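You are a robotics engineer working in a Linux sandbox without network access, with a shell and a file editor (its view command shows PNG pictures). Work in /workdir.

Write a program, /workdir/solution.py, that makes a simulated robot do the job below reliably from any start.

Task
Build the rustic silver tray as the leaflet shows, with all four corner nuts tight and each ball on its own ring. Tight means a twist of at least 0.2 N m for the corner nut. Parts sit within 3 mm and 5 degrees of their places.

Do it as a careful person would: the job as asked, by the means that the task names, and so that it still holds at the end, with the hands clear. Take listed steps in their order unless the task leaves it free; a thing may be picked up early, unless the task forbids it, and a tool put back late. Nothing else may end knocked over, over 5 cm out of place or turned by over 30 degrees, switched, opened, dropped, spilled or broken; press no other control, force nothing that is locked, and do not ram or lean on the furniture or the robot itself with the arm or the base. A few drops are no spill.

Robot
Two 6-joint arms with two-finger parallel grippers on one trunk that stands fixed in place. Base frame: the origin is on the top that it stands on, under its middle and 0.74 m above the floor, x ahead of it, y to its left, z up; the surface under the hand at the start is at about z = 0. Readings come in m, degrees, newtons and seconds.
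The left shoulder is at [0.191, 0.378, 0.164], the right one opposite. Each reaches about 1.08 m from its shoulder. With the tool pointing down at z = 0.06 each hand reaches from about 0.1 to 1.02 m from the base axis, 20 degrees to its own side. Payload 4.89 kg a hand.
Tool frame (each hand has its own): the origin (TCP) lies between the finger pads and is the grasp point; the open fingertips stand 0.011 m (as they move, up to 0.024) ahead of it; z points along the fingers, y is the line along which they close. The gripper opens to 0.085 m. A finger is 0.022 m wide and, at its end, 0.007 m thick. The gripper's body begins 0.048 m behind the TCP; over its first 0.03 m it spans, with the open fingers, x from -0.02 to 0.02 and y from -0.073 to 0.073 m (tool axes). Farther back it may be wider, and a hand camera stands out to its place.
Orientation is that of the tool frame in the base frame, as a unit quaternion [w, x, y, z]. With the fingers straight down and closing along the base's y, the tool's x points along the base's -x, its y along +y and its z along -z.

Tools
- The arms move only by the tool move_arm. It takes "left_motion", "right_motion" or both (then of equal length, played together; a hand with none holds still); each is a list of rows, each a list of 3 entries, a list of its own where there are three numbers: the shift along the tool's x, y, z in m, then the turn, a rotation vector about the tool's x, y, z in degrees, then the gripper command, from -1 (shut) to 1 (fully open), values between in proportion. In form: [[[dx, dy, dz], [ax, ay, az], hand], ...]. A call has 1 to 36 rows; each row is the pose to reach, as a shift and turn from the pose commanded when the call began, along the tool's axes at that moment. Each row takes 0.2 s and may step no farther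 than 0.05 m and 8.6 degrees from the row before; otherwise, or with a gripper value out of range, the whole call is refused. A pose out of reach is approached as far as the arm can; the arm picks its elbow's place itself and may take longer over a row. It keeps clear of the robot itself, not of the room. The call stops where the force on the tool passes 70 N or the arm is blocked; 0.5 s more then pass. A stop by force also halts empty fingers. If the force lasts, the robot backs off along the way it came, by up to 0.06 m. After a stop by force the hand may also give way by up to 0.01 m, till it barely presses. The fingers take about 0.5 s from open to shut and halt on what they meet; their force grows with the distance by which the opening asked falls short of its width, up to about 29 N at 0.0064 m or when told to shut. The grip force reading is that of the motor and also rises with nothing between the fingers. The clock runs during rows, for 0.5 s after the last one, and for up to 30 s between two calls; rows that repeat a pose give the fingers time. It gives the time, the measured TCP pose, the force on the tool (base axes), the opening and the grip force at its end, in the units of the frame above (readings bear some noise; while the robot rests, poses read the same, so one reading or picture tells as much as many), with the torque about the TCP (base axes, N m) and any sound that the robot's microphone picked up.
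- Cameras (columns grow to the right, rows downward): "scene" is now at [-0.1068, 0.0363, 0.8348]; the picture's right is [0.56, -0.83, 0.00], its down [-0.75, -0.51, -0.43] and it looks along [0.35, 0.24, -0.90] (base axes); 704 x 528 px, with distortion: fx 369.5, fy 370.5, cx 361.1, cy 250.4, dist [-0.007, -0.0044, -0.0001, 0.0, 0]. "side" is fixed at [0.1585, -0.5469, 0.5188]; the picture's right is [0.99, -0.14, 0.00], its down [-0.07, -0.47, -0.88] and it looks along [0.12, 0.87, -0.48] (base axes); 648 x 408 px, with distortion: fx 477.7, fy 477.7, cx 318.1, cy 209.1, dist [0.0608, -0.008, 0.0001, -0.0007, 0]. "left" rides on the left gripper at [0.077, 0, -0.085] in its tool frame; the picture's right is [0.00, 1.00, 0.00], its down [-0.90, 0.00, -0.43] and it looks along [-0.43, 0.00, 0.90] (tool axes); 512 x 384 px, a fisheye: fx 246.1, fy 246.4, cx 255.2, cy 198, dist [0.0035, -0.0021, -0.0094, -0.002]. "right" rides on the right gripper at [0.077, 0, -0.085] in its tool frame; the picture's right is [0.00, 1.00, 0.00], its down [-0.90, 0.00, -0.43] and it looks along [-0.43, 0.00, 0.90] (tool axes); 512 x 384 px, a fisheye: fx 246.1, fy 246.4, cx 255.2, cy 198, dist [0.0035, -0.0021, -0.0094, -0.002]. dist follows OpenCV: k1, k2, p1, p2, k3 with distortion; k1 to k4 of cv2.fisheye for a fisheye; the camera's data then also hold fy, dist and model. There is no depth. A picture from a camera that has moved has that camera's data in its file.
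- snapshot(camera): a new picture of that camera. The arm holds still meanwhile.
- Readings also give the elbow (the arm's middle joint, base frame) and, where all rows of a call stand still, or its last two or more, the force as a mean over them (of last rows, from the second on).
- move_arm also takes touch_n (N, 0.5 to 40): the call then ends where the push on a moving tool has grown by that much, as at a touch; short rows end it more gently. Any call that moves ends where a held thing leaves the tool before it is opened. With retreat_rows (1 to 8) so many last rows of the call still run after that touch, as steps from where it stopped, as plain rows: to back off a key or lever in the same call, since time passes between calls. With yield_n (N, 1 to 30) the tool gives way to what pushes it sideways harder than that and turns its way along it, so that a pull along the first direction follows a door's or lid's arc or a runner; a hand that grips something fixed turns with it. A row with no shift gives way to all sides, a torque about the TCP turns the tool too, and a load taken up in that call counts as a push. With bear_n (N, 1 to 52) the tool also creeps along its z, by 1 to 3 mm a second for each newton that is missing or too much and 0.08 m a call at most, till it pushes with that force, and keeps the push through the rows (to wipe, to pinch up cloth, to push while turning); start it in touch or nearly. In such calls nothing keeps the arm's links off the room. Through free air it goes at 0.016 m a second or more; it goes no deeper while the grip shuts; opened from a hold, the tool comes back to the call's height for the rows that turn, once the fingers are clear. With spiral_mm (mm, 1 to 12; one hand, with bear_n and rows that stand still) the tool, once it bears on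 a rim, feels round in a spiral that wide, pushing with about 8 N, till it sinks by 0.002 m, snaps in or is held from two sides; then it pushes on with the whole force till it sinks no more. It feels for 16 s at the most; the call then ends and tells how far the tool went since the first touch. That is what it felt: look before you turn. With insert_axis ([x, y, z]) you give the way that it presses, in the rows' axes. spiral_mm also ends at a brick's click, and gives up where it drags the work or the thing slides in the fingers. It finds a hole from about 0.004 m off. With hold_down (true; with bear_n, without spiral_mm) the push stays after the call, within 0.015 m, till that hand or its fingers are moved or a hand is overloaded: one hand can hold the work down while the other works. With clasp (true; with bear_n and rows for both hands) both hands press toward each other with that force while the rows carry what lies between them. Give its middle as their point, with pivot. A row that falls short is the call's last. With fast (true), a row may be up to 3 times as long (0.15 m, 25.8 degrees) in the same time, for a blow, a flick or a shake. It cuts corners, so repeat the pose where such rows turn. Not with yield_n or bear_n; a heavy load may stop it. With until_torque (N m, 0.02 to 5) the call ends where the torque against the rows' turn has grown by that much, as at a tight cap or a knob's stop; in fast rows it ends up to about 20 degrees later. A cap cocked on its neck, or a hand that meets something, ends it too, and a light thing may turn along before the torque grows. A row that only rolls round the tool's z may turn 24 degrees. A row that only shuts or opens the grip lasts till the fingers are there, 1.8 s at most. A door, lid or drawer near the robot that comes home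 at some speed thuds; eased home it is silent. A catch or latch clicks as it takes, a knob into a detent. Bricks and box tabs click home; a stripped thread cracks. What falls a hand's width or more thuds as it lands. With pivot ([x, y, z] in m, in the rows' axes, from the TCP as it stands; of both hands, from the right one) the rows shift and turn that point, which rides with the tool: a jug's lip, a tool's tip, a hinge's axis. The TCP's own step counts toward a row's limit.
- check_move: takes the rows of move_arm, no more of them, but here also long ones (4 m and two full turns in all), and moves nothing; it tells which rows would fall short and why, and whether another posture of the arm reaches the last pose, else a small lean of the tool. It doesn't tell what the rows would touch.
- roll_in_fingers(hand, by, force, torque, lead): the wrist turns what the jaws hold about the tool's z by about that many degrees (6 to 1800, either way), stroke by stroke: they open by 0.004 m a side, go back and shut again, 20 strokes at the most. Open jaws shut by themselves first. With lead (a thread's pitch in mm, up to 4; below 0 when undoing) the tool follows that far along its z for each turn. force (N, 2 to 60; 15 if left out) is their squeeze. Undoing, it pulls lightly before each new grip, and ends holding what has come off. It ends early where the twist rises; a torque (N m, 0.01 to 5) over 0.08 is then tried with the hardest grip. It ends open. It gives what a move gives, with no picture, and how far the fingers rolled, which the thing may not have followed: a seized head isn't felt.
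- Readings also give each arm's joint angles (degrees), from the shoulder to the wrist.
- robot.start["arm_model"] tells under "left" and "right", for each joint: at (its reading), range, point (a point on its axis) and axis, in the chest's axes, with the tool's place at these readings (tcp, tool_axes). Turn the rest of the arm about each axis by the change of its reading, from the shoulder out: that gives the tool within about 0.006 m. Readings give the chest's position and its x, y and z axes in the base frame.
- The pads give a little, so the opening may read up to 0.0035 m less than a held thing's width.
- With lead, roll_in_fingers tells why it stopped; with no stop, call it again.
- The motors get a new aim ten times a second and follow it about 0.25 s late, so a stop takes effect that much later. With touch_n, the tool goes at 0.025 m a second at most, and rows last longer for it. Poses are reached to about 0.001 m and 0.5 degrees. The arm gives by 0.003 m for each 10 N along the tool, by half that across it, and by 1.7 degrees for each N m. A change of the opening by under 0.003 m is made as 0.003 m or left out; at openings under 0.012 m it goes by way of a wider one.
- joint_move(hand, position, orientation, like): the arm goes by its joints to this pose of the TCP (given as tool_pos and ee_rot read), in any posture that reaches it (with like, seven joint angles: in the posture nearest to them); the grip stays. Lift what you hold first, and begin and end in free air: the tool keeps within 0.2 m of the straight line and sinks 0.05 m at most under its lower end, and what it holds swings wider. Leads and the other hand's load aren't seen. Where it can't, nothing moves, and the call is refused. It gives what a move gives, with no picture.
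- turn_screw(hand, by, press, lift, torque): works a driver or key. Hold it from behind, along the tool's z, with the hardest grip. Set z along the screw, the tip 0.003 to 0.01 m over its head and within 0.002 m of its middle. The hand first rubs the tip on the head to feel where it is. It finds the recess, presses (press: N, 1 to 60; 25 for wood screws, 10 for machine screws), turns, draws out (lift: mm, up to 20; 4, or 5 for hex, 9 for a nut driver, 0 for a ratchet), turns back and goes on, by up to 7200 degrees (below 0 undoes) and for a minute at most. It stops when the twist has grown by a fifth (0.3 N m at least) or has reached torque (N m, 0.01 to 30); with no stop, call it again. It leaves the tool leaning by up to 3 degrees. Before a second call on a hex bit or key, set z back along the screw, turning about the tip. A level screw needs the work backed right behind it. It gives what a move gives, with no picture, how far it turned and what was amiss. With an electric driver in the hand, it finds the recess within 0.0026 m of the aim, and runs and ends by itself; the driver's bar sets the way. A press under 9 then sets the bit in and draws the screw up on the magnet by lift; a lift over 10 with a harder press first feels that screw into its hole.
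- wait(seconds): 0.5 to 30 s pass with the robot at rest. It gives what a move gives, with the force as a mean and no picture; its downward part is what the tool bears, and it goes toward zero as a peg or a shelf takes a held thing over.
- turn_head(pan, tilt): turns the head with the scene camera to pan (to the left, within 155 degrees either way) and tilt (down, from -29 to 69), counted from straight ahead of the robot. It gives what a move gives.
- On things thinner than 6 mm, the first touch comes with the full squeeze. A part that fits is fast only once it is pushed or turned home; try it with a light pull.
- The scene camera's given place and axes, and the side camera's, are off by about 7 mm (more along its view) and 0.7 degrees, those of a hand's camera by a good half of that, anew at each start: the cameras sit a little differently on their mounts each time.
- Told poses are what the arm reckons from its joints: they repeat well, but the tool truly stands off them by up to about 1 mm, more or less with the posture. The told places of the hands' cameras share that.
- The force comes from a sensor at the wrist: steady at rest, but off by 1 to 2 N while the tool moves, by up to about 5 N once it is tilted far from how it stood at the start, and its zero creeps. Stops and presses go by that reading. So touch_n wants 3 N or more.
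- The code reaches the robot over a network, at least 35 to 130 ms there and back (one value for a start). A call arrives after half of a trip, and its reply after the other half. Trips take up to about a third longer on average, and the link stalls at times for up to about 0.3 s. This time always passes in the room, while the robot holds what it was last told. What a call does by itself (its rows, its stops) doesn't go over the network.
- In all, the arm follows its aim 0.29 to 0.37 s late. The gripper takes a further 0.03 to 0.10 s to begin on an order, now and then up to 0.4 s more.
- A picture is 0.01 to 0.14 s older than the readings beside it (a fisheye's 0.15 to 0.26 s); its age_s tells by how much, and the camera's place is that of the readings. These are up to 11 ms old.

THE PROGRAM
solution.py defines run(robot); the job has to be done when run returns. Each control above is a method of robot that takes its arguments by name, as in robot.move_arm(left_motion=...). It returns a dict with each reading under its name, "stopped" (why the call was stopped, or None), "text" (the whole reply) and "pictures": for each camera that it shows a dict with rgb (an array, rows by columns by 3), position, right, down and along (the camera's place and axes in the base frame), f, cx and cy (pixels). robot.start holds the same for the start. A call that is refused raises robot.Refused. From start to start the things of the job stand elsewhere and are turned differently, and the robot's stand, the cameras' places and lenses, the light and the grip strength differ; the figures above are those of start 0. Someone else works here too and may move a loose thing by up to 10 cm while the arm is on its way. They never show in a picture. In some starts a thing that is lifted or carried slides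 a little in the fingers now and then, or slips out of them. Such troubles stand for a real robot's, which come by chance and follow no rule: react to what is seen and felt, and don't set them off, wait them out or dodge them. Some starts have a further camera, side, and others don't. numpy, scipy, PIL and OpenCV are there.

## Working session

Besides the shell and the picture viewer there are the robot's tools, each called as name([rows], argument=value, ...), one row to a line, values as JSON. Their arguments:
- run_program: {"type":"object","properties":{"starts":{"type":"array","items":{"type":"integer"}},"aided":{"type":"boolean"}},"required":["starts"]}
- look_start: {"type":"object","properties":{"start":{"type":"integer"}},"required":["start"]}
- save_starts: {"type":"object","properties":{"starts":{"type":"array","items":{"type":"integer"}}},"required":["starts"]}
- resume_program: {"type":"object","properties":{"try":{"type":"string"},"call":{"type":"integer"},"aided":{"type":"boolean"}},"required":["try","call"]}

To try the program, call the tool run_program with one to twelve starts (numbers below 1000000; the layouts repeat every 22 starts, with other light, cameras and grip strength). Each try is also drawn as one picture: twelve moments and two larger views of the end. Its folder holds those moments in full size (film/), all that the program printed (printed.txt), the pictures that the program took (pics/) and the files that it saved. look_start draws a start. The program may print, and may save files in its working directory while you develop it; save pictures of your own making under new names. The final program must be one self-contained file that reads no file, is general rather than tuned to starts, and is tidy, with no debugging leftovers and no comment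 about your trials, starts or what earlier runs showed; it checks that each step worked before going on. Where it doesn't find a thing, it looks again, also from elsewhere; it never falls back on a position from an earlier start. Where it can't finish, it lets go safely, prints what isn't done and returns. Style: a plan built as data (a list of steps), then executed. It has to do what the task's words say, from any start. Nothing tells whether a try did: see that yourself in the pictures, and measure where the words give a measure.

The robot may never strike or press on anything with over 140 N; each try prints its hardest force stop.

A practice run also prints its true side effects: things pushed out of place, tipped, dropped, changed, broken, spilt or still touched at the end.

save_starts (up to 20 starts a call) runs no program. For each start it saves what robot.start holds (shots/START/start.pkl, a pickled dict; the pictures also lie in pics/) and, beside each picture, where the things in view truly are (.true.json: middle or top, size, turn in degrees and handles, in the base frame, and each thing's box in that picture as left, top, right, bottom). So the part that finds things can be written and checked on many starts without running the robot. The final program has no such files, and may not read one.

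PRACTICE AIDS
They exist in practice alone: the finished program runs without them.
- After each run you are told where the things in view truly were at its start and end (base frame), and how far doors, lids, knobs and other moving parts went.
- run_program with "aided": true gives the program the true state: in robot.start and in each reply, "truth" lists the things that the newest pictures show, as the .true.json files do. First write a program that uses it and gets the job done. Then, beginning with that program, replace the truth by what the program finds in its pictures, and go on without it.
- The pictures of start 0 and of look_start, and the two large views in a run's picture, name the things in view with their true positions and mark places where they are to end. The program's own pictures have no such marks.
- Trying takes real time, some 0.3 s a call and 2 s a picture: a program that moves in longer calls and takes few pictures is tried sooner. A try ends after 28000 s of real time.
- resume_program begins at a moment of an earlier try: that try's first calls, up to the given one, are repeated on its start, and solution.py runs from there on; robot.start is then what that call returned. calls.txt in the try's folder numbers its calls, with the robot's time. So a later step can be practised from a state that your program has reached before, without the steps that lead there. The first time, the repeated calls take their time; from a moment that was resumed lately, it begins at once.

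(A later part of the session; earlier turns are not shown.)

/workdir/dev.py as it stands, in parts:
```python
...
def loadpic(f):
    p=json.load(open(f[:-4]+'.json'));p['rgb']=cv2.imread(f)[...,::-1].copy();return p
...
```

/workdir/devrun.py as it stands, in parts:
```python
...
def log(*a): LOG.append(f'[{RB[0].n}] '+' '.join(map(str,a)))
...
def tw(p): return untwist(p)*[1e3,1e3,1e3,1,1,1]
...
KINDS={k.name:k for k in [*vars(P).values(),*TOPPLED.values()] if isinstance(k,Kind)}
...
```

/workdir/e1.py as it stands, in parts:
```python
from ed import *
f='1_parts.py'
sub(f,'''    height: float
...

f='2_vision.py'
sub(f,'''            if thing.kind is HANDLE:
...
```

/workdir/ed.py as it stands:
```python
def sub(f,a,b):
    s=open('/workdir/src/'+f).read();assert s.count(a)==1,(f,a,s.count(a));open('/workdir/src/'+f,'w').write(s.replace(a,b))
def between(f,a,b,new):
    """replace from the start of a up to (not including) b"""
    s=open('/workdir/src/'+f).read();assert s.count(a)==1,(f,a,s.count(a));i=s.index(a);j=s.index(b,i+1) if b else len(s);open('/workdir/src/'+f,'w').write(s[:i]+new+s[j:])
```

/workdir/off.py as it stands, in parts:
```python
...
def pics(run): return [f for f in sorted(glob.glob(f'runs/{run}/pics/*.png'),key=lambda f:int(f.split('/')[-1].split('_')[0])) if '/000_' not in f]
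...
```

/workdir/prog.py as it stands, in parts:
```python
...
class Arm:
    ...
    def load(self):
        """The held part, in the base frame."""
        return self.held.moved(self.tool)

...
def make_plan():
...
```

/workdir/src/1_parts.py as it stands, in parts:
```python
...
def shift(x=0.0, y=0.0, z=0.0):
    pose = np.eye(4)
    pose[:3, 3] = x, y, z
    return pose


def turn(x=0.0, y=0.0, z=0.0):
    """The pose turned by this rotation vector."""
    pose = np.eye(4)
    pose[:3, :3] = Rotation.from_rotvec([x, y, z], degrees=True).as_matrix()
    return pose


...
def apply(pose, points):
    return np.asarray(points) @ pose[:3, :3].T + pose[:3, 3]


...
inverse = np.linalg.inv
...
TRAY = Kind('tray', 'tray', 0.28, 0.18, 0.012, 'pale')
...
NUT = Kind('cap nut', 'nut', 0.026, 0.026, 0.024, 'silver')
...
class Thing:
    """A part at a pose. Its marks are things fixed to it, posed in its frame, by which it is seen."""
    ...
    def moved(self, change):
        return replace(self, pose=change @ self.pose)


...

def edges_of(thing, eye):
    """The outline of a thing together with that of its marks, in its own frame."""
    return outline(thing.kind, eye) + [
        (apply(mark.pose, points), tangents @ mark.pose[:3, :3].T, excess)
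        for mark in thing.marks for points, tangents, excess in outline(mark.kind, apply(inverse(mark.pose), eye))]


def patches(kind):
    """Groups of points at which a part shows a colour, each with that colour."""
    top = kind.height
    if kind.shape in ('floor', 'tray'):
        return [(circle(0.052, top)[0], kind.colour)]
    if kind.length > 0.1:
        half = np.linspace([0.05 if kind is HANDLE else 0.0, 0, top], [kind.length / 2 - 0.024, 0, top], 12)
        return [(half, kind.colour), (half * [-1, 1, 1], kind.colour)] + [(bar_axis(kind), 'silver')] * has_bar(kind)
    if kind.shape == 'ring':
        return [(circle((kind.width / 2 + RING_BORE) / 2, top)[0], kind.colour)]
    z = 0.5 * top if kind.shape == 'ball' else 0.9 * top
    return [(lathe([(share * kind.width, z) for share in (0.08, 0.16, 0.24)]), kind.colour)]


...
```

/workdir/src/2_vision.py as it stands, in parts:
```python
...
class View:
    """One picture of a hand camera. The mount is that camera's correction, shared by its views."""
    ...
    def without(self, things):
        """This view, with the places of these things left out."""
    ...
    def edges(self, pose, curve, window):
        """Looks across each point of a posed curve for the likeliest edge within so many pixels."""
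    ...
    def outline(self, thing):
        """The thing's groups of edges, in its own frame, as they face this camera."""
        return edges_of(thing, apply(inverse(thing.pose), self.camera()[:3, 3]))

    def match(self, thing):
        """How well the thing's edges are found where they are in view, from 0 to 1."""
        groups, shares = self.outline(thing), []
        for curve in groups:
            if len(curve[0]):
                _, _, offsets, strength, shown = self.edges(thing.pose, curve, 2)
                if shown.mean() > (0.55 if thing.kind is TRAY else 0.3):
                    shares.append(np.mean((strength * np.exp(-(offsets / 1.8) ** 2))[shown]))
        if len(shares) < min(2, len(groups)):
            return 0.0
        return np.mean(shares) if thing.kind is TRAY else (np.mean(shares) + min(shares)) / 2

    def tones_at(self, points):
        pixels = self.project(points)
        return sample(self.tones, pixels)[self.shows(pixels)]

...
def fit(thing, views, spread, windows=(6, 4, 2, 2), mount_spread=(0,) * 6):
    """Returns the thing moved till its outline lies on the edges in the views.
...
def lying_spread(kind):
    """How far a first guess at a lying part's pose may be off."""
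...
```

run_program(starts=[7,10,17,61,1,2,4,6,9,11], aided=true)

```text
start 7: the program ran to its end; ended at 1574 s after 748 calls; force stops 0; side effects: none; picture: runs/030_start7/film.png
truly, at the start (base frame, m): plank floor middle [0.247, 0.333, 0.035], turned -91.0 degrees; long slat middle [0.268, 0.53, 0.014], turned 0.0 degrees; long slat middle [0.268, 0.576, 0.014], turned 0.0 degrees; long slat middle [0.268, 0.622, 0.014], turned 0.0 degrees; long slat middle [0.268, 0.668, 0.014], turned 0.0 degrees; short slat middle [0.253, 0.714, 0.014], turned 0.0 degrees; short slat middle [0.315, 0.779, 0.014], turned 17.0 degrees; tray handle middle [0.253, 0.132, 0.03], turned 0.0 degrees; tray handle middle [0.253, 0.082, 0.03], turned 0.0 degrees; ball ring middle [0.185, 0.039, 0.016], turned 92.0 degrees; white plastered ball middle [0.158, -0.093, 0.033], turned -90.0 degrees; ball ring middle [0.2, -0.028, 0.016], turned 105.0 degrees; large silver ball middle [0.231, -0.093, 0.039], turned -90.0 degrees; ball ring middle [0.322, -0.029, 0.016], turned -90.0 degrees; small silver ball middle [0.304, -0.093, 0.029], turned -90.0 degrees; ball ring middle [0.395, -0.029, 0.016], turned -90.0 degrees
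truly, at the end (base frame, m): plank floor middle [0.345, 0.32, 0.035], turned -91.0 degrees; long slat middle [0.419, 0.319, 0.042], turned -91.0 degrees; long slat middle [0.269, 0.322, 0.042], turned -91.0 degrees; long slat middle [0.42, 0.32, 0.018], turned 89.0 degrees; long slat middle [0.27, 0.321, 0.018], turned 89.0 degrees; short slat middle [0.346, 0.445, 0.03], turned 180.0 degrees; short slat middle [0.343, 0.196, 0.03], turned -1.0 degrees; tray handle middle [0.343, 0.196, 0.07], turned -1.0 degrees; tray handle middle [0.347, 0.445, 0.07], turned 179.0 degrees; ball ring middle [0.358, 0.402, 0.02], turned -133.0 degrees; white plastered ball middle [0.358, 0.402, 0.044], turned 0.0 degrees; ball ring middle [0.365, 0.294, 0.02], turned -165.0 degrees; large silver ball middle [0.324, 0.348, 0.051], turned -79.0 degrees; ball ring middle [0.324, 0.348, 0.02], turned -105.0 degrees; small silver ball middle [0.365, 0.294, 0.04], turned -154.0 degrees; ball ring middle [0.332, 0.239, 0.02], turned 165.0 degrees
684 small silver ball: the small silver ball does not sit at its place
716 small silver ball: the small silver ball does not sit at its place
748 small silver ball: the small silver ball does not sit at its place
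repeated trouble
real 1093

start 10: the program ran to its end; ended at 1497 s after 734 calls; force stops 0; side effects: none; picture: runs/030_start10/film.png
truly, at the start (base frame, m): plank floor middle [0.293, -0.224, 0.035], turned -17.0 degrees; long slat middle [0.368, -0.02, 0.014], turned 0.0 degrees; long slat middle [0.368, 0.026, 0.014], turned 0.0 degrees; long slat middle [0.368, 0.072, 0.014], turned 0.0 degrees; long slat middle [0.368, 0.118, 0.014], turned 0.0 degrees; short slat middle [0.353, 0.164, 0.014], turned 0.0 degrees; short slat middle [0.267, 0.243, 0.01], turned 0.0 degrees; tray handle middle [0.353, -0.418, 0.03], turned 0.0 degrees; tray handle middle [0.353, -0.468, 0.03], turned 0.0 degrees; ball ring middle [0.276, -0.579, 0.016], turned -90.0 degrees; white plastered ball middle [0.229, -0.661, 0.031], turned 56.0 degrees; ball ring middle [0.349, -0.579, 0.016], turned -90.0 degrees; large silver ball middle [0.331, -0.643, 0.039], turned -90.0 degrees; ball ring middle [0.422, -0.579, 0.016], turned -90.0 degrees; small silver ball middle [0.404, -0.643, 0.029], turned -90.0 degrees; ball ring middle [0.495, -0.579, 0.016], turned -90.0 degrees
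truly, at the end (base frame, m): plank floor middle [0.364, -0.211, 0.035], turned -35.0 degrees; long slat middle [0.321, -0.272, 0.018], turned 145.0 degrees; long slat middle [0.321, -0.272, 0.042], turned 145.0 degrees; long slat middle [0.407, -0.15, 0.018], turned 145.0 degrees; long slat middle [0.406, -0.149, 0.042], turned 145.0 degrees; short slat middle [0.261, -0.14, 0.03], turned -125.0 degrees; short slat middle [0.466, -0.282, 0.03], turned -125.0 degrees; tray handle middle [0.261, -0.14, 0.07], turned -125.0 degrees; tray handle middle [0.466, -0.282, 0.07], turned -125.0 degrees; ball ring middle [0.398, -0.209, 0.02], turned -142.0 degrees; white plastered ball middle [0.303, -0.155, 0.044], turned 20.0 degrees; ball ring middle [0.329, -0.214, 0.02], turned -64.0 degrees; large silver ball middle [0.331, -0.643, 0.039], turned -90.0 degrees; ball ring middle [0.303, -0.155, 0.02], turned 24.0 degrees; small silver ball middle [0.404, -0.643, 0.029], turned -90.0 degrees; ball ring middle [0.425, -0.268, 0.02], turned -142.0 degrees
666 white ball: the white ball does not sit at its place
680 white ball: the tray is not in sight
720 white ball: the tray is not in sight
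734 white ball: the tray is not in sight
repeated trouble
real 1077

start 17: the program ran to its end; ended at 1530 s after 774 calls; force stops 0; side effects: none; picture: runs/030_start17/film.png
truly, at the start (base frame, m): plank floor middle [0.312, 0.328, 0.035], turned -92.0 degrees; long slat middle [0.318, 0.53, 0.014], turned 0.0 degrees; long slat middle [0.318, 0.576, 0.014], turned 0.0 degrees; long slat middle [0.318, 0.622, 0.014], turned 0.0 degrees; long slat middle [0.318, 0.668, 0.014], turned 0.0 degrees; short slat middle [0.303, 0.714, 0.014], turned 0.0 degrees; short slat middle [0.356, 0.801, 0.012], turned 150.0 degrees; tray handle middle [0.303, 0.132, 0.03], turned 0.0 degrees; tray handle middle [0.303, 0.082, 0.03], turned 0.0 degrees; ball ring middle [0.226, -0.029, 0.016], turned -90.0 degrees; white plastered ball middle [0.208, -0.093, 0.033], turned -90.0 degrees; ball ring middle [0.299, -0.029, 0.016], turned -90.0 degrees; large silver ball middle [0.281, -0.093, 0.039], turned -90.0 degrees; ball ring middle [0.372, -0.029, 0.016], turned -90.0 degrees; small silver ball middle [0.354, -0.093, 0.029], turned -90.0 degrees; ball ring middle [0.434, -0.006, 0.016], turned 165.0 degrees
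truly, at the end (base frame, m): plank floor middle [0.376, 0.342, 0.035], turned -91.0 degrees; long slat middle [0.451, 0.34, 0.042], turned 89.0 degrees; long slat middle [0.302, 0.343, 0.042], turned 89.0 degrees; long slat middle [0.301, 0.343, 0.018], turned 89.0 degrees; long slat middle [0.451, 0.341, 0.018], turned 89.0 degrees; short slat middle [0.378, 0.467, 0.03], turned -1.0 degrees; short slat middle [0.375, 0.217, 0.03], turned 179.0 degrees; tray handle middle [0.375, 0.216, 0.07], turned -1.0 degrees; tray handle middle [0.378, 0.466, 0.07], turned -1.0 degrees; ball ring middle [0.389, 0.424, 0.02], turned 72.0 degrees; white plastered ball middle [0.363, 0.261, 0.044], turned 179.0 degrees; ball ring middle [0.355, 0.37, 0.02], turned -136.0 degrees; large silver ball middle [0.396, 0.314, 0.051], turned -75.0 degrees; ball ring middle [0.363, 0.261, 0.02], turned 149.0 degrees; small silver ball middle [0.355, 0.37, 0.04], turned 45.0 degrees; ball ring middle [0.396, 0.314, 0.02], turned 179.0 degrees
72 layer 1: long slat 1: the long slat does not sit at its place
113 layer 1: long slat 1: the long slat does not go down to its place
real 1070

start 61: the program ran to its end; ended at 1152 s after 532 calls; force stops 0; side effects: tray ball2 is still touched; picture: runs/030_start61/film.png
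truly, at the start (base frame, m): plank floor middle [0.312, 0.328, 0.035], turned -92.0 degrees; long slat middle [0.318, 0.53, 0.014], turned 0.0 degrees; long slat middle [0.318, 0.576, 0.014], turned 0.0 degrees; long slat middle [0.318, 0.622, 0.014], turned 0.0 degrees; long slat middle [0.318, 0.668, 0.014], turned 0.0 degrees; short slat middle [0.303, 0.714, 0.014], turned 0.0 degrees; short slat middle [0.356, 0.801, 0.012], turned 150.0 degrees; tray handle middle [0.303, 0.132, 0.03], turned 0.0 degrees; tray handle middle [0.303, 0.082, 0.03], turned 0.0 degrees; ball ring middle [0.226, -0.029, 0.016], turned -90.0 degrees; white plastered ball middle [0.208, -0.093, 0.033], turned -90.0 degrees; ball ring middle [0.299, -0.029, 0.016], turned -90.0 degrees; large silver ball middle [0.281, -0.093, 0.039], turned -90.0 degrees; ball ring middle [0.372, -0.029, 0.016], turned -90.0 degrees; small silver ball middle [0.354, -0.093, 0.029], turned -90.0 degrees; ball ring middle [0.434, -0.006, 0.016], turned 165.0 degrees
truly, at the end (base frame, m): plank floor middle [0.386, 0.338, 0.035], turned -93.0 degrees; long slat middle [0.461, 0.333, 0.042], turned 87.0 degrees; long slat middle [0.311, 0.341, 0.042], turned -93.0 degrees; long slat middle [0.311, 0.341, 0.018], turned 87.0 degrees; long slat middle [0.461, 0.334, 0.018], turned 87.0 degrees; short slat middle [0.392, 0.463, 0.03], turned 177.0 degrees; short slat middle [0.38, 0.213, 0.03], turned 177.0 degrees; tray handle middle [0.392, 0.462, 0.07], turned -3.0 degrees; tray handle middle [0.38, 0.213, 0.07], turned -3.0 degrees; ball ring middle [0.226, -0.029, 0.016], turned -90.0 degrees; white plastered ball middle [0.208, -0.093, 0.033], turned -90.0 degrees; ball ring middle [0.299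, -0.029, 0.016], turned -90.0 degrees; large silver ball middle [0.281, -0.093, 0.039], turned -90.0 degrees; ball ring middle [0.372, -0.029, 0.016], turned -90.0 degrees; small silver ball middle [0.354, -0.093, 0.029], turned -88.0 degrees; ball ring middle [0.434, -0.006, 0.016], turned 165.0 degrees
106 layer 2: short slat 1: the left arm did not get to [0.3  0.71 0.09]: s
459 cap nut 3: the left arm did not get to [0.28 0.03 0.09]: stopped in ro
488 cap nut 3: the fingers missed the cap nut on its side
512 cap nut 3: the fingers missed the cap nut
522 cap nut 3: the fingers missed the cap nut
532 cap nut 3: the fingers missed the cap nut
repeated trouble
real 871

start 1: the program ran to its end; ended at 1907 s after 975 calls; force stops 0; side effects: none; picture: runs/030_start1/film.png
truly, at the start (base frame, m): plank floor middle [0.322, 0.319, 0.035], turned -8.0 degrees; long slat middle [0.318, 0.53, 0.014], turned 0.0 degrees; long slat middle [0.318, 0.576, 0.014], turned 0.0 degrees; long slat middle [0.318, 0.622, 0.014], turned 0.0 degrees; long slat middle [0.318, 0.668, 0.014], turned 0.0 degrees; short slat middle [0.303, 0.714, 0.014], turned 0.0 degrees; short slat middle [0.277, 0.775, 0.014], turned -173.0 degrees; tray handle middle [0.303, 0.132, 0.03], turned 0.0 degrees; tray handle middle [0.303, 0.082, 0.03], turned 0.0 degrees; ball ring middle [0.226, -0.029, 0.016], turned -90.0 degrees; white plastered ball middle [0.208, -0.093, 0.033], turned -90.0 degrees; ball ring middle [0.299, -0.029, 0.016], turned -90.0 degrees; large silver ball middle [0.281, -0.093, 0.039], turned -90.0 degrees; ball ring middle [0.372, -0.029, 0.016], turned -90.0 degrees; small silver ball middle [0.354, -0.093, 0.029], turned -90.0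 degrees; ball ring middle [0.445, -0.029, 0.016], turned -90.0 degrees
truly, at the end (base frame, m): plank floor middle [0.379, 0.332, 0.035], turned -89.0 degrees; long slat middle [0.454, 0.333, 0.018], turned -90.0 degrees; long slat middle [0.303, 0.332, 0.018], turned -90.0 degrees; long slat middle [0.304, 0.331, 0.042], turned -90.0 degrees; long slat middle [0.454, 0.333, 0.042], turned -90.0 degrees; short slat middle [0.378, 0.457, 0.03], turned -180.0 degrees; short slat middle [0.38, 0.207, 0.03], turned -180.0 degrees; tray handle middle [0.38, 0.207, 0.07], turned 0.0 degrees; tray handle middle [0.377, 0.456, 0.07], turned -179.0 degrees; ball ring middle [0.401, 0.305, 0.02], turned -14.0 degrees; white plastered ball middle [0.389, 0.413, 0.044], turned 1.0 degrees; ball ring middle [0.357, 0.358, 0.02], turned -119.0 degrees; large silver ball middle [0.357, 0.358, 0.051], turned -69.0 degrees; ball ring middle [0.389, 0.413, 0.02], turned -30.0 degrees; small silver ball middle [0.401, 0.305, 0.04], turned -101.0 degrees; ball ring middle [0.368, 0.25, 0.02], turned 165.0 degrees
68 layer 1: long slat 1: the left arm did not get to [0.29 0.62 0.09]: st
110 layer 1: long slat 2: the fingers missed the long slat
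761 gold ball: the gold ball does not sit at its place
835 gold ball: the gold ball is never where it was last seen
905 gold ball: the gold ball is never where it was last seen
975 gold ball: the gold ball is never where it was last seen
repeated trouble
real 1315

start 2: the program ran to its end; ended at 1533 s after 764 calls; force stops 0; side effects: none; picture: runs/030_start2/film.png
truly, at the start (base frame, m): plank floor middle [0.272, -0.201, 0.035], turned 15.0 degrees; long slat middle [0.368, -0.02, 0.014], turned 0.0 degrees; long slat middle [0.368, 0.026, 0.014], turned 0.0 degrees; long slat middle [0.368, 0.072, 0.014], turned 0.0 degrees; long slat middle [0.368, 0.118, 0.014], turned 0.0 degrees; short slat middle [0.353, 0.164, 0.014], turned 0.0 degrees; short slat middle [0.353, 0.21, 0.014], turned 0.0 degrees; tray handle middle [0.353, -0.418, 0.03], turned 0.0 degrees; tray handle middle [0.353, -0.468, 0.03], turned 0.0 degrees; ball ring middle [0.276, -0.579, 0.016], turned -90.0 degrees; white plastered ball middle [0.258, -0.643, 0.033], turned -90.0 degrees; ball ring middle [0.349, -0.579, 0.016], turned -90.0 degrees; large silver ball middle [0.331, -0.643, 0.039], turned -90.0 degrees; ball ring middle [0.422, -0.579, 0.016], turned -90.0 degrees; small silver ball middle [0.404, -0.643, 0.029], turned -90.0 degrees; ball ring middle [0.495, -0.579, 0.016], turned -90.0 degrees
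truly, at the end (base frame, m): plank floor middle [0.371, -0.211, 0.035], turned -34.0 degrees; long slat middle [0.413, -0.149, 0.018], turned 146.0 degrees; long slat middle [0.413, -0.149, 0.042], turned 146.0 degrees; long slat middle [0.329, -0.273, 0.018], turned 146.0 degrees; long slat middle [0.329, -0.273, 0.042], turned 146.0 degrees; short slat middle [0.268, -0.14, 0.03], turned -124.0 degrees; short slat middle [0.474, -0.281, 0.03], turned -124.0 degrees; tray handle middle [0.269, -0.14, 0.07], turned -124.0 degrees; tray handle middle [0.474, -0.281, 0.07], turned -124.0 degrees; ball ring middle [0.406, -0.208, 0.02], turned -139.0 degrees; white plastered ball middle [0.311, -0.155, 0.044], turned 56.0 degrees; ball ring middle [0.338, -0.213, 0.02], turned 116.0 degrees; large silver ball middle [0.338, -0.213, 0.051], turned 161.0 degrees; ball ring middle [0.311, -0.155, 0.02], turned 26.0 degrees; small silver ball middle [0.406, -0.208, 0.04], turned 131.0 degrees; ball ring middle [0.432, -0.267, 0.02], turned -139.0 degrees
106 layer 1: long slat 2: the long slat does not go down to its place
real 1054

start 4: the program ran to its end; ended at 1668 s after 787 calls; force stops 0; side effects: none; picture: runs/030_start4/film.png
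truly, at the start (base frame, m): plank floor middle [0.241, 0.323, 0.035], turned 82.0 degrees; long slat middle [0.318, 0.53, 0.014], turned 0.0 degrees; long slat middle [0.318, 0.576, 0.014], turned 0.0 degrees; long slat middle [0.318, 0.622, 0.014], turned 0.0 degrees; long slat middle [0.318, 0.668, 0.014], turned 0.0 degrees; short slat middle [0.303, 0.714, 0.014], turned 0.0 degrees; short slat middle [0.303, 0.76, 0.014], turned 0.0 degrees; tray handle middle [0.303, 0.132, 0.03], turned 0.0 degrees; tray handle middle [0.303, 0.082, 0.03], turned 0.0 degrees; ball ring middle [0.226, -0.029, 0.016], turned -90.0 degrees; white plastered ball middle [0.179, -0.104, 0.031], turned -92.0 degrees; ball ring middle [0.299, -0.029, 0.016], turned -90.0 degrees; large silver ball middle [0.281, -0.093, 0.039], turned -90.0 degrees; ball ring middle [0.372, -0.029, 0.016], turned -90.0 degrees; small silver ball middle [0.354, -0.093, 0.029], turned -90.0 degrees; ball ring middle [0.445, -0.029, 0.016], turned -90.0 degrees
truly, at the end (base frame, m): plank floor middle [0.369, 0.324, 0.035], turned 82.0 degrees; long slat middle [0.442, 0.314, 0.042], turned 82.0 degrees; long slat middle [0.294, 0.334, 0.042], turned 82.0 degrees; long slat middle [0.294, 0.334, 0.018], turned 82.0 degrees; long slat middle [0.443, 0.314, 0.018], turned 82.0 degrees; short slat middle [0.351, 0.2, 0.03], turned 172.0 degrees; short slat middle [0.386, 0.448, 0.03], turned 172.0 degrees; tray handle middle [0.352, 0.2, 0.07], turned -8.0 degrees; tray handle middle [0.385, 0.448, 0.07], turned 172.0 degrees; ball ring middle [0.385, 0.295, 0.02], turned -83.0 degrees; white plastered ball middle [0.347, 0.245, 0.044], turned 170.0 degrees; ball ring middle [0.352, 0.354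, 0.02], turned -142.0 degrees; large silver ball middle [0.385, 0.295, 0.051], turned -68.0 degrees; ball ring middle [0.347, 0.245, 0.02], turned 142.0 degrees; small silver ball middle [0.352, 0.354, 0.04], turned -115.0 degrees; ball ring middle [0.393, 0.404, 0.02], turned -23.0 degrees
87 layer 1: long slat 1: the long slat does not go down to its place
166 layer 2: short slat 1: the left arm did not get to [0.3  0.71 0.09]: s
205 layer 2: short slat 2: the left arm did not get to [0.3  0.78 0.07]: s
real 1130

start 6: the program ran to its end; ended at 1790 s after 878 calls; force stops 0; side effects: none; picture: runs/030_start6/film.png
truly, at the start (base frame, m): plank floor middle [0.281, 0.35, 0.035], turned -17.0 degrees; long slat middle [0.318, 0.53, 0.014], turned 0.0 degrees; long slat middle [0.318, 0.576, 0.014], turned 0.0 degrees; long slat middle [0.318, 0.622, 0.014], turned 0.0 degrees; long slat middle [0.318, 0.668, 0.014], turned 0.0 degrees; short slat middle [0.303, 0.714, 0.014], turned 0.0 degrees; short slat middle [0.26, 0.78, 0.014], turned -21.0 degrees; tray handle middle [0.303, 0.132, 0.03], turned 0.0 degrees; tray handle middle [0.378, 0.093, 0.03], turned -1.0 degrees; ball ring middle [0.179, -0.023, 0.016], turned 91.0 degrees; white plastered ball middle [0.208, -0.093, 0.033], turned -90.0 degrees; ball ring middle [0.299, -0.029, 0.016], turned -90.0 degrees; large silver ball middle [0.281, -0.093, 0.039], turned -90.0 degrees; ball ring middle [0.372, -0.029, 0.016], turned -90.0 degrees; small silver ball middle [0.354, -0.093, 0.029], turned -90.0 degrees; ball ring middle [0.445, -0.029, 0.016], turned -90.0 degrees
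truly, at the end (base frame, m): plank floor middle [0.377, 0.336, 0.035], turned -89.0 degrees; long slat middle [0.452, 0.337, 0.018], turned 91.0 degrees; long slat middle [0.301, 0.334, 0.018], turned 91.0 degrees; long slat middle [0.452, 0.338, 0.042], turned 91.0 degrees; long slat middle [0.301, 0.335, 0.042], turned 91.0 degrees; short slat middle [0.374, 0.461, 0.03], turned -179.0 degrees; short slat middle [0.379, 0.211, 0.03], turned 1.0 degrees; tray handle middle [0.373, 0.461, 0.07], turned -178.0 degrees; tray handle middle [0.379, 0.212, 0.07], turned 1.0 degrees; ball ring middle [0.354, 0.362, 0.02], turned 152.0 degrees; white plastered ball middle [0.386, 0.417, 0.044], turned 1.0 degrees; ball ring middle [0.398, 0.31, 0.02], turned -133.0 degrees; large silver ball middle [0.354, 0.362, 0.051], turned -61.0 degrees; ball ring middle [0.386, 0.417, 0.02], turned -29.0 degrees; small silver ball middle [0.398, 0.31, 0.04], turned -109.0 degrees; ball ring middle [0.367, 0.254, 0.02], turned 166.0 degrees
657 small silver ball: the small silver ball does not sit at its place
730 small silver ball: no loose small silver ball is in sight
804 small silver ball: no loose small silver ball is in sight
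878 small silver ball: no loose small silver ball is in sight
repeated trouble
real 1193

start 9: the program ran to its end; ended at 1312 s after 376 calls; force stops 0; side effects: none; picture: runs/030_start9/film.png
truly, at the start (base frame, m): plank floor middle [0.306, 0.329, 0.035], turned -83.0 degrees; long slat middle [0.318, 0.53, 0.014], turned 0.0 degrees; long slat middle [0.318, 0.576, 0.014], turned 0.0 degrees; long slat middle [0.318, 0.622, 0.014], turned 0.0 degrees; long slat middle [0.318, 0.668, 0.014], turned 0.0 degrees; short slat middle [0.303, 0.714, 0.014], turned 0.0 degrees; short slat middle [0.303, 0.76, 0.014], turned 0.0 degrees; tray handle middle [0.303, 0.132, 0.03], turned 0.0 degrees; tray handle middle [0.303, 0.082, 0.03], turned 0.0 degrees; ball ring middle [0.226, -0.029, 0.016], turned -90.0 degrees; white plastered ball middle [0.208, -0.093, 0.033], turned -90.0 degrees; ball ring middle [0.299, -0.029, 0.016], turned -90.0 degrees; large silver ball middle [0.281, -0.093, 0.039], turned -90.0 degrees; ball ring middle [0.372, -0.029, 0.016], turned -90.0 degrees; small silver ball middle [0.354, -0.093, 0.029], turned -90.0 degrees; ball ring middle [0.445, -0.029, 0.016], turned -90.0 degrees
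truly, at the end (base frame, m): plank floor middle [0.381, 0.338, 0.035], turned -91.0 degrees; long slat middle [0.456, 0.337, 0.018], turned -91.0 degrees; long slat middle [0.318, 0.54, 0.014], turned 1.0 degrees; long slat middle [0.292, 0.639, 0.014], turned 0.0 degrees; long slat middle [0.318, 0.668, 0.014], turned 0.0 degrees; short slat middle [0.303, 0.714, 0.014], turned 0.0 degrees; short slat middle [0.303, 0.76, 0.014], turned 0.0 degrees; tray handle middle [0.303, 0.132, 0.03], turned 0.0 degrees; tray handle middle [0.303, 0.082, 0.03], turned 0.0 degrees; ball ring middle [0.226, -0.029, 0.016], turned -90.0 degrees; white plastered ball middle [0.208, -0.093, 0.033], turned -90.0 degrees; ball ring middle [0.299, -0.029, 0.016], turned -90.0 degrees; large silver ball middle [0.281, -0.093, 0.039], turned -90.0 degrees; ball ring middle [0.372, -0.029, 0.016], turned -90.0 degrees; small silver ball middle [0.354, -0.093, 0.029], turned -90.0 degrees; ball ring middle [0.445, -0.029, 0.016], turned -90.0 degrees
64 layer 1: long slat 1: the fingers met something on the way down to the
109 layer 1: long slat 2: the left arm did not get to [0.31 0.31 0.13]: st
167 layer 1: long slat 2: the long slat is never where it was last seen
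205 layer 1: long slat 2: no arm can bring the long slat to its place
283 layer 1: long slat 2: the long slat is never where it was last seen
376 layer 1: long slat 2: the long slat is never where it was last seen
repeated trouble
real 1363

start 11: the program ran to its end; ended at 1566 s after 799 calls; force stops 0; side effects: none; picture: runs/030_start11/film.png
truly, at the start (base frame, m): plank floor middle [0.294, -0.221, 0.035], turned 102.0 degrees; long slat middle [0.368, -0.02, 0.014], turned 0.0 degrees; long slat middle [0.368, 0.026, 0.014], turned 0.0 degrees; long slat middle [0.368, 0.072, 0.014], turned 0.0 degrees; long slat middle [0.368, 0.118, 0.014], turned 0.0 degrees; short slat middle [0.353, 0.164, 0.014], turned 0.0 degrees; short slat middle [0.353, 0.21, 0.014], turned 0.0 degrees; tray handle middle [0.353, -0.418, 0.03], turned 0.0 degrees; tray handle middle [0.353, -0.468, 0.03], turned 0.0 degrees; ball ring middle [0.276, -0.579, 0.016], turned -90.0 degrees; white plastered ball middle [0.258, -0.643, 0.033], turned -90.0 degrees; ball ring middle [0.336, -0.57, 0.016], turned -118.0 degrees; large silver ball middle [0.331, -0.643, 0.039], turned -90.0 degrees; ball ring middle [0.422, -0.579, 0.016], turned -90.0 degrees; small silver ball middle [0.404, -0.643, 0.029], turned -90.0 degrees; ball ring middle [0.495, -0.579, 0.016], turned -90.0 degrees
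truly, at the end (base frame, m): plank floor middle [0.384, -0.221, 0.035], turned 100.0 degrees; long slat middle [0.457, -0.207, 0.042], turned -80.0 degrees; long slat middle [0.309, -0.234, 0.042], turned 100.0 degrees; long slat middle [0.457, -0.208, 0.018], turned 100.0 degrees; long slat middle [0.309, -0.234, 0.018], turned 100.0 degrees; short slat middle [0.405, -0.344, 0.03], turned -170.0 degrees; short slat middle [0.361, -0.098, 0.03], turned 10.0 degrees; tray handle middle [0.361, -0.098, 0.07], turned 10.0 degrees; tray handle middle [0.405, -0.344, 0.07], turned -170.0 degrees; ball ring middle [0.41, -0.244, 0.02], turned -4.0 degrees; white plastered ball middle [0.381, -0.139, 0.044], turned 11.0 degrees; ball ring middle [0.358, -0.199, 0.02], turned -138.0 degrees; large silver ball middle [0.358, -0.199, 0.051], turned 130.0 degrees; ball ring middle [0.381, -0.139, 0.02], turned -19.0 degrees; small silver ball middle [0.41, -0.244, 0.04], turned -94.0 degrees; ball ring middle [0.387, -0.304, 0.02], turned 177.0 degrees
706 small silver ball: the small silver ball does not sit at its place
734 gold ball: the gold ball does not sit at its place
767 gold ball: the gold ball does not sit at its place
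799 gold ball: the gold ball does not sit at its place
repeated trouble
real 1073
```

```bash
cd /workdir; for s in 61 1 4 9; do echo "=== $s"; grep -B7 -A1 "did not get to" runs/030_start$s/log.txt | grep -v "track True" | cut -c1-260 | head -24; done
```

```text
=== 61
[98]   misfit 0.15 sighted 0.76 [-0.08 -0.03  0.44  0.    0.19  0.05]
[98]   sighted True z 12.4 t0.2 0.76
[98] ## done: layer 1: long slat 2
[98] == step 4 layer 2: short slat 1 clock 264.2 real 267
[98] choose short slat left cost 0.95 (304.1,712.7,8.2 y0.02 t0.2) tool (304.0,712.7,34.0 y0.02 t0.2) -> (387.2,469.5,49.7 y-1.44 t0.0)
[102]   examine True (304.3,713.4,9.0 y-0.05 t1.2) 0.95
[106]   STOP stopped in row 5 (left hand): the held thing left the tool; the commanded pose is now the measured one
[106] ## layer 2: short slat 1: the left arm did not get to [0.3  0.71 0.09]: stopped in row 5 (left hand): the held thing left the tool; the commanded pose is now the measured one
[111]   note short slat(358.0,798.7,6.9 y-29.81 t6.9)0.91 short slat(302.0,761.9,9.0 y-7.30 t1.7)0.90 short slat(353.4,788.3,26.6 y-34.93 t14.4)0.63
--
[449]   twist 0.28
[449]   screwed held z 59.9 grip 22.4 F[-1.6  2.6 -1.6] M[-0.04 -0.05  0.28] gap 0.0267
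[451] ## done: cap nut 2
[451] == step 12 cap nut 3 clock 946.7 real 760
[451] choose cap nut left cost 3.53 (281.1,27.1,7.5 y-0.00 t0.0) tool (281.1,27.1,35.0 y-60.00 t0.0) -> (455.1,209.1,87.5 y-2.86 t0.0)
[455]   examine True (281.7,27.3,8.9 y-0.00 t0.0) 0.59
[459]   STOP stopped in row 5 (left hand): the held thing left the tool; the commanded pose is now the measured one
[459] ## cap nut 3: the left arm did not get to [0.28 0.03 0.09]: stopped in row 5 (left hand): the held thing left the tool; the commanded pose is now the measured one
[464]   note large silver ball(281.3,-92.5,11.5 y-0.00 t0.0)0.85 small silver ball(355.2,-94.1,8.0 y-0.00 t0.0)0.74 cap nut on its side(355.7,-90.1,30.1 y23.93 t0.0)0.72 small silver ball(209.2,-86.6,25.0 y-0.00 t0.0)0.66 cap nut(291.2,32.8,8.4 y-0.00 t0.0)0.5
=== 1
[60]   find_tray (383.6,338.2,0.0 y-90.01 t0.0) 0.94
[60] path 1 (383.6,338.2,0.0 y-90.01 t0.0) (383.6,338.2,0.0 y-90.01 t0.0) strain 0.88 -> 0.88
[60] ## done: lay the floor within reach
[60] == step 2 layer 1: long slat 1 clock 191.7 real 242
[60] choose long slat left cost 2.07 (317.3,620.9,8.3 y0.01 t0.4) tool (287.1,620.8,33.8 y0.01 t0.4) -> (458.6,308.2,37.7 y89.99 t0.0)
[64]   examine True (317.3,621.1,8.2 y-0.04 t1.2) 0.97
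[68]   STOP stopped in row 5 (left hand): the held thing left the tool; the commanded pose is now the measured one
[68] ## layer 1: long slat 1: the left arm did not get to [0.29 0.62 0.09]: stopped in row 5 (left hand): the held thing left the tool; the commanded pose is now the measured one
[73]   note long slat(317.4,529.2,8.3 y-0.04 t1.9)0.97 long slat(317.4,575.0,8.4 y0.01 t1.4)0.96 long slat(317.5,666.7,8.9 y-0.02 t0.7)0.95 long slat on its side(311.4,637.2,9.0 y0.16 t1.0)0.80
=== 4
[158]   misfit 1.44 sighted 0.70 [-0.2   0.67 -0.74  0.    0.81  0.35]
[158]   sighted True z 11.3 t0.8 0.70
[158] ## done: layer 1: long slat 2
[158] == step 4 layer 2: short slat 1 clock 450.2 real 385
[158] choose short slat left cost 1.43 (303.2,712.2,8.5 y0.19 t0.1) tool (303.2,712.2,34.3 y0.19 t0.1) -> (387.4,453.6,49.7 y-7.84 t0.0)
[162]   examine True (303.4,713.2,9.3 y0.06 t1.2) 0.91
[166]   STOP stopped in row 5 (left hand): the held thing left the tool; the commanded pose is now the measured one
[166] ## layer 2: short slat 1: the left arm did not get to [0.3  0.71 0.09]: stopped in row 5 (left hand): the held thing left the tool; the commanded pose is now the measured one
[171]   note short slat(303.7,758.0,8.3 y0.01 t1.4)0.91 short slat on its side(303.3,681.0,10.2 y-2.74 t2.0)0.78
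--
[195] ## done: layer 2: short slat 1
[195] == step 5 layer 2: short slat 2 clock 532.9 real 448
[195] choose short slat left cost 5.33 (303.3,681.0,10.2 y-2.74 t2.0) tool (303.0,681.8,44.3 y-2.74 t1.1) RELAY short slat on its side (303.8,774.8,37.0 y179.97 t45.0)
[199]   examine True (303.1,681.8,8.5 y-2.72 t0.7) 0.88
[204]   held [ 0.    0.   33.65  0.    0.   -0.  ] 0.00 gap 0.012 TRUE-est [ 1.4 -0.   0.7] tilt 90
[204]   carry 0.13
[205]   STOP stopped in row 24 (left hand): the held thing left the tool; the commanded pose is now the measured one
[205] ## layer 2: short slat 2: the left arm did not get to [0.3  0.78 0.07]: stopped in row 24 (left hand): the held thing left the tool; the commanded pose is now the measured one
[210]   note short slat(283.2,698.1,8.6 y-16.78 t0.9)0.93
=== 9
[98] ## done: layer 1: long slat 1
[98] == step 3 layer 1: long slat 2 clock 285.1 real 317
[98] choose long slat left cost 1.08 (318.4,577.0,8.9 y0.16 t1.1) tool (288.3,576.6,34.5 y0.16 t0.6) -> (305.6,310.6,37.7 y88.87 t0.0)
[102]   examine True (318.2,578.3,9.8 y0.09 t3.9) 0.93
[108]   held [-30.4    2.27  26.3    0.    -0.     0.16] 0.85 gap 0.022 TRUE-est [ 0.3 -2.3  1.3] tilt 0
[108]   carry 0.13
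[109]   STOP stopped in row 12 (left hand): the held thing left the tool; the commanded pose is now the measured one
[109] ## layer 1: long slat 2: the left arm did not get to [0.31 0.31 0.13]: stopped in row 12 (left hand): the held thing left the tool; the commanded pose is now the measured one
[114]   note long slat on its side(388.3,390.0,6.9 y78.95 t16.3)0.70
```

```bash
cd /workdir && for s in 7 10 6 11 1; do echo "=== $s"; grep -E -B9 -m1 "ball does not sit" runs/030_start$s/log.txt | cut -c1-130 ; done
```

```text
=== 7
[675]   track True 2 (342.1,319.9,0.0 y-92.32 t0.0) 0.59
[675]   misfit 0.63 line_up 0.76 [-0.28  0.56 56.43 -0.08 -0.14  0.16]
[677]   touch (361.5,291.4,55.1 y-32.16 t0.2) dz 12.8
[677]   nest True 2.8
[680]   track True 1 (341.8,320.0,0.0 y-92.35 t0.0) 0.67
[680]   misfit 4.46 confirm 0.81 [-2.22 -3.87  0.    0.    0.    0.  ]
[684]   track True 2 (341.8,319.5,0.0 y-92.08 t0.0) 0.65
[684]   misfit 4.44 sighted 0.75 [-1.83 -4.04  0.78  0.    0.    0.  ]
[684]   sighted False z 21.7 t0.0 0.75
[684] ## small silver ball: the small silver ball does not sit at its place
=== 10
[657]   track True 2 (361.3,-205.9,0.0 y-33.96 t0.0) 0.46
[657]   misfit 1.98 line_up 0.95 [ 1.15  1.6  54.56  0.22  0.07 -0.84]
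[659]   touch (301.8,-150.1,58.6 y145.20 t0.2) dz 13.4
[659]   nest True 3.4
[662]   track True 1 (361.5,-205.5,0.0 y-34.50 t0.0) 0.46
[662]   misfit 5.50 confirm 0.82 [ 4.65 -2.92  0.    0.    0.    0.  ]
[666]   track True 2 (362.4,-205.9,0.0 y-34.56 t0.0) 0.45
[666]   misfit 5.22 sighted 0.62 [ 4.13 -3.2  -0.06  0.    0.   -0.  ]
[666]   sighted False z 21.9 t0.0 0.62
[666] ## white ball: the white ball does not sit at its place
=== 6
[648]   held [-0.95 -0.28 30.27 -0.    0.   -0.  ] 0.75 gap 0.0395 TRUE-est [-0.1  1.3  1.2] tilt 1
[648]   track True 2 (373.5,334.4,0.0 y-91.13 t0.0) 0.58
[648]   misfit 0.47 line_up 0.75 [ 0.28  0.37 56.36  0.1   0.13 -0.08]
[650]   touch (392.7,307.7,54.4 y-16.21 t0.2) dz 13.3
[650]   nest True 3.3
[653]   track True 1 (373.5,334.6,0.0 y-91.06 t0.0) 0.65
[657]   track True 2 (373.1,334.6,0.0 y-91.23 t0.0) 0.66
[657]   misfit 3.96 sighted 0.72 [-3.25 -2.26  0.01  0.    0.    0.  ]
[657]   sighted False z 20.9 t0.0 0.72
[657] ## small silver ball: the small silver ball does not sit at its place
=== 11
[697]   track True 2 (387.1,-220.7,0.0 y-77.76 t0.0) 0.64
[697]   misfit 0.75 line_up 0.79 [-0.29  0.69 55.59  0.23  0.12 -0.33]
[699]   touch (413.1,-243.3,54.5 y-3.09 t0.3) dz 12.8
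[699]   nest True 2.8
[702]   track True 1 (387.2,-220.5,0.0 y-77.25 t0.0) 0.68
[702]   misfit 4.49 confirm 0.69 [3.82 2.37 0.   0.   0.   0.  ]
[706]   track True 2 (386.7,-221.1,0.0 y-77.98 t0.0) 0.64
[706]   misfit 3.58 sighted 0.78 [3.27 1.44 0.47 0.   0.   0.  ]
[706]   sighted False z 21.4 t0.0 0.78
[706] ## small silver ball: the small silver ball does not sit at its place
=== 1
[752]   track True 2 (379.5,329.8,0.0 y-86.11 t0.0) 0.70
[752]   misfit 0.93 line_up 0.91 [ 0.7  -0.61 55.74 -0.17 -0.16 -0.08]
[754]   touch (375.2,248.5,56.7 y-86.19 t0.4) dz 14.7
[754]   nest True 4.7
[757]   track True 1 (379.6,329.9,0.0 y-86.24 t0.0) 0.83
[757]   misfit 6.03 confirm 0.90 [ 2.43  5.51  0.    0.    0.   -0.  ]
[761]   track True 2 (379.3,329.9,0.0 y-86.17 t0.0) 0.80
[761]   misfit 5.83 sighted 0.93 [ 2.39  5.32 -1.26  0.    0.    0.  ]
[761]   sighted False z 20.2 t0.0 0.93
[761] ## gold ball: the gold ball does not sit at its place
```

```bash
cd /workdir && for s in 1 10; do echo "=== $s"; sed -n "/step 13/,/does not sit/p" runs/030_start$s/log.txt | grep -E "== step|track|misfit.*(confirm|sighted)" | sed 's/ clock.*//; s/,0.0 y/ y/; s/ t0.0//; s/  */ /g' | cut -c1-70 | tr '\n' '|' | sed 's/|\[[0-9]*\] ==/\n==/g; s/track True //g'; echo; done
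```

```text
=== 1
[530] == step 13 cap nut 4|[541] 1 (378.7,331.8 y-89.36) 0.94|[543] 2 (378.4,331.6 y-89.41) 0.93|[545] 2 (378.5,331.6 y-89.44) 0.94
== step 14 ring 1|[610] 1 (378.3,331.1 y-89.46) 0.93|[612] 2 (378.2,331.0 y-89.45) 0.94|[618] 1 (378.3,330.9 y-89.44) 0.94|[618] misfit 0.25 confirm 0.82 [-0.24 0.05 0. 0. 0. -0. ]
== step 15 ring 2|[629] 1 (378.5,331.0 y-89.48) 0.80|[631] 2 (378.4,331.0 y-89.49) 0.87|[636] 1 (378.4,330.5 y-89.50) 0.79|[636] misfit 1.00 confirm 0.84 [ 0.98 0.21 0. 0. 0. -0. ]
== step 16 ring 3|[647] 1 (378.2,331.4 y-89.37) 0.70|[649] 2 (378.1,331.2 y-89.36) 0.68|[654] 1 (377.9,331.4 y-89.69) 0.65|[654] misfit 0.73 confirm 0.82 [ 0.69 0.22 0. 0. 0. -0. ]
== step 17 ring 4|[665] 1 (378.2,331.7 y-89.54) 0.73|[669] 2 (378.2,331.5 y-89.65) 0.73|[671] 2 (378.2,331.5 y-89.62) 0.72|[676] 1 (378.4,332.1 y-89.51) 0.62|[676] misfit 0.33 confirm 0.84 [-0.08 0.31 0. 0. 0. 0. ]
== step 18 white ball|[687] 1 (377.7,331.5 y-89.58) 0.62|[689] 2 (377.6,331.1 y-89.72) 0.57|[694] 1 (376.5,330.2 y-88.59) 0.61|[694] misfit 1.98 confirm 0.86 [-0.43 1.93 0. 0. 0. 0. ]
== step 19 large silver ball|[705] track False 1 (376.5,330.2 y-88.59) 0.61|[707] 1 (378.1,329.8 y-87.72) 0.52|[710] 2 (380.4,326.8 y-86.23) 0.54|[712] 2 (380.3,327.0 y-86.45) 0.54|[717] 1 (379.4,329.6 y-86.66) 0.59|[717] misfit 1.86 confirm 0.82 [-0.33 -1.83 0. 0. 0. 0. ]
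== step 20 small silver ball|[728] 1 (379.5,329.9 y-85.97) 0.69|[730] 2 (379.8,330.1 y-85.42) 0.66|[735] 1 (379.9,330.0 y-85.38) 0.71|[735] misfit 3.13 confirm 0.73 [ 2.88 1.23 0. 0. 0. -0. ]|[739] 2 (379.2,329.6 y-86.25) 0.70|[739] misfit 2.33 sighted 0.83 [ 2.33 0.19 0.56 0. 0. -0. ]
== step 21 gold ball|[750] 1 (379.4,329.9 y-86.10) 0.73|[752] 2 (379.5,329.8 y-86.11) 0.70|[757] 1 (379.6,329.9 y-86.24) 0.83|[757] misfit 6.03 confirm 0.90 [ 2.43 5.51 0. 0. 0. -0. ]|[761] 2 (379.3,329.9 y-86.17) 0.80|[761] misfit 5.83 sighted 0.93 [ 2.39 5.32 -1.26 0. 0. 0. ]|
=== 10
[473] == step 13 cap nut 4|[498] 1 (362.9,-210.4 y-34.58) 0.93|[500] 2 (362.9,-210.3 y-34.59) 0.92
== step 14 ring 1|[575] 1 (363.4,-211.0 y-34.57) 0.94|[577] 2 (363.3,-210.9 y-34.56) 0.94|[582] 1 (363.7,-210.9 y-34.58) 0.94|[582] misfit 0.68 confirm 0.82 [ 0.68 -0.01 0. 0. 0. 0. ]
== step 15 ring 2|[593] 1 (363.5,-210.8 y-34.56) 0.78|[595] 2 (363.7,-210.6 y-34.63) 0.85|[597] 2 (363.7,-210.7 y-34.62) 0.85|[603] 1 (364.0,-210.4 y-34.80) 0.73|[603] misfit 1.57 confirm 0.87 [ 1.49 -0.51 0. 0. 0. 0. ]
== step 16 ring 3|[614] 1 (365.0,-208.7 y-36.71) 0.56|[616] 2 (364.8,-208.7 y-36.77) 0.58|[623] 1 (365.8,-208.6 y-36.78) 0.56|[623] misfit 1.64 confirm 0.84 [-1.09 1.22 0. 0. 0. -0. ]
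== step 17 ring 4|[634] 1 (366.0,-208.7 y-36.91) 0.60|[636] 2 (366.1,-208.0 y-37.20) 0.60|[641] 1 (366.0,-207.0 y-36.20) 0.52|[641] misfit 2.40 confirm 0.78 [-0.34 2.38 0. 0. 0. 0. ]
== step 18 white ball|[652] track False 1 (366.0,-207.0 y-36.20) 0.52|[654] 1 (362.5,-205.5 y-34.76) 0.47|[657] 2 (361.3,-205.9 y-33.96) 0.46|[662] 1 (361.5,-205.5 y-34.50) 0.46|[662] misfit 5.50 confirm 0.82 [ 4.65 -2.92 0. 0. 0. 0. ]|[666] 2 (362.4,-205.9 y-34.56) 0.45|[666] misfit 5.22 sighted 0.62 [ 4.13 -3.2 -0.06 0. 0. -0. ]|
```

```bash
cd /workdir && cat > e3.py <<'EOF'
from ed import *
between('1_parts.py','def edges_of(thing, eye):','def patches','''def edges_of(thing, eye):
    """The outline of a thing together with the main edges of its marks, in its own frame."""
    marks = [(mark.pose, *outline(mark.kind, apply(inverse(mark.pose), eye))[0]) for mark in thing.marks]
    return outline(thing.kind, eye) + [(apply(pose, points), tangents @ pose[:3, :3].T, excess)
                                       for pose, points, tangents, excess in marks]


''')
between('2_vision.py','    def match(self, thing):','    def tones_at','''    def shares(self, thing):
        """For each of the thing's groups of edges that is in view, how well it is found, from 0 to 1."""
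        found = [self.edges(thing.pose, curve, 2)[2:] for curve in self.outline(thing) if len(curve[0])]
        return [np.mean((strength * np.exp(-(offsets / 1.8) ** 2))[shown])
                for offsets, strength, shown in found if shown.mean() > 0.3]

    def match(self, thing):
        """How well the thing's edges are found where they are in view, from 0 to 1."""
        shares = self.shares(thing)
        if len(shares) < (1 if thing.kind.length < 0.1 else 2):
            return 0.0
        return np.mean(shares) if thing.kind is TRAY else (np.mean(shares) + min(shares)) / 2

''')
EOF
python3 e3.py; python3 build.py; cat > ev5.py <<'EOF'
"""tray by walls: per view deviation from the last peg-based estimate"""
import pickle,re,sys
from off import *
import devrun
plan=make_plan()
def runviews(run,first):
    F=pickle.load(open(run+'/fits.pkl','rb'));L=open(run+'/log.txt').read()
    steps=[(int(a),int(b)) for a,b in re.findall(r'\[(\d+)\] == step (\d+)',L)]
    sn=[int(l.split()[0]) for l in open(run+'/calls.txt') if 'snapshot' in l];fs=pics(run[5:]);pf=dict(zip(sn[::-1],fs[::-1]))
    held={f[0]:f for f in F if f[8]=='inspect'};seen=set()
    for f in F:
        st=([b for a,b in steps if a<f[0]] or [0])[-1]
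        if f[4]=='tray' and st>=first and f[0] not in seen:
            seen.add(f[0]);h=held.get(f[0]);k=devrun.KINDS[h[4]] if h else None
            v=View(loadpic(pf[f[0]]),f[2],k.width if h else .06,f[1].copy())
            yield f[0],st,(v.without([Thing(k,h[5])]) if h else v)
if __name__=='__main__':
  rng=np.random.default_rng(0)
  for s in sys.argv[1:]:
    run='runs/030_start'+s;b=pickle.load(open(run+'/state15.pkl','rb'));ref=b.tray.pose
    walls=tuple(t for t in b.mounted if t.kind.shape=='slat')[-4:];nuts=[t.moved(ref) for t in b.mounted if t.kind is NUT]
    R=[]
    for call,st,v in list(runviews(run,14))[:40]:
        t=Thing(TRAY,ref@shift(*rng.normal(0,.0015,2))@turn(z=rng.normal(0,.5)),marks=walls)
        t=max((fit(t,[v.without(nuts)],lying_spread(TRAY),w) for w in ((6,4,2,2),(2,2,2))),key=lambda t:t.score)
        d=devrun.tw(inverse(ref)@t.pose);R.append([call,st,d[0],d[1],d[5],t.score,len(v.shares(t))])
    R=np.array(R);print(s,'n',len(R),'mean',R[:,2:6].mean(0),'sd',R[:,2:5].std(0),'min score %.2f'%R[:,5].min(),'first',R[0,2:5])
    m=np.median(R[:,2:5],0)
    for r in R:
        if abs(r[2:4]-m[:2]).max()>1.3 or abs(r[4]-m[2])>.6 or r[5]<.45: print('     ',r)
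EOF
python3 ev5.py 1 10 7 6 11 2 4 17
```

```text
1 n 37 mean [-0.41 -0.18 -0.21  0.86] sd [0.51 0.21 0.03] min score 0.67 first [ 0.31  0.12 -0.17]
10 n 40 mean [-0.45 -0.18 -0.08  0.82] sd [1.03 0.17 0.05] min score 0.63 first [-0.15 -0.37 -0.13]
      [664.    18.    -2.69  -0.25  -0.03   0.77   4.  ]
      [684.    18.    -2.9   -0.26  -0.04   0.78   4.  ]
      [710.    18.    -3.13  -0.15  -0.04   0.77   4.  ]
      [712.    18.     3.88  -0.35  -0.     0.63   4.  ]
7 n 40 mean [-0.94 -0.58 -0.01  0.83] sd [0.47 0.24 0.05] min score 0.64 first [-0.3  -0.81  0.04]
      [554.    14.     0.78  -0.65  -0.06   0.87   3.  ]
6 n 30 mean [-0.9  -0.18 -0.21  0.83] sd [0.55 0.24 0.05] min score 0.71 first [ 0.27 -0.29 -0.27]
11 n 40 mean [-0.89 -0.79 -0.05  0.85] sd [1.01 0.23 0.05] min score 0.61 first [ 5.28 -0.92 -0.04]
      [578.    14.     5.28  -0.92  -0.04   0.93   3.  ]
2 n 33 mean [-0.7  -0.43 -0.17  0.88] sd [0.56 0.26 0.05] min score 0.78 first [ 0.31 -0.82 -0.23]
4 n 35 mean [-0.82  0.76  0.11  0.87] sd [0.58 0.28 0.06] min score 0.75 first [-0.86  0.9   0.02]
      [704.    18.    -3.86   0.69   0.1    0.93   2.  ]
17 n 34 mean [-0.77  0.18 -0.03  0.86] sd [0.33 0.44 0.08] min score 0.67 first [-1.34 -0.38  0.04]
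```

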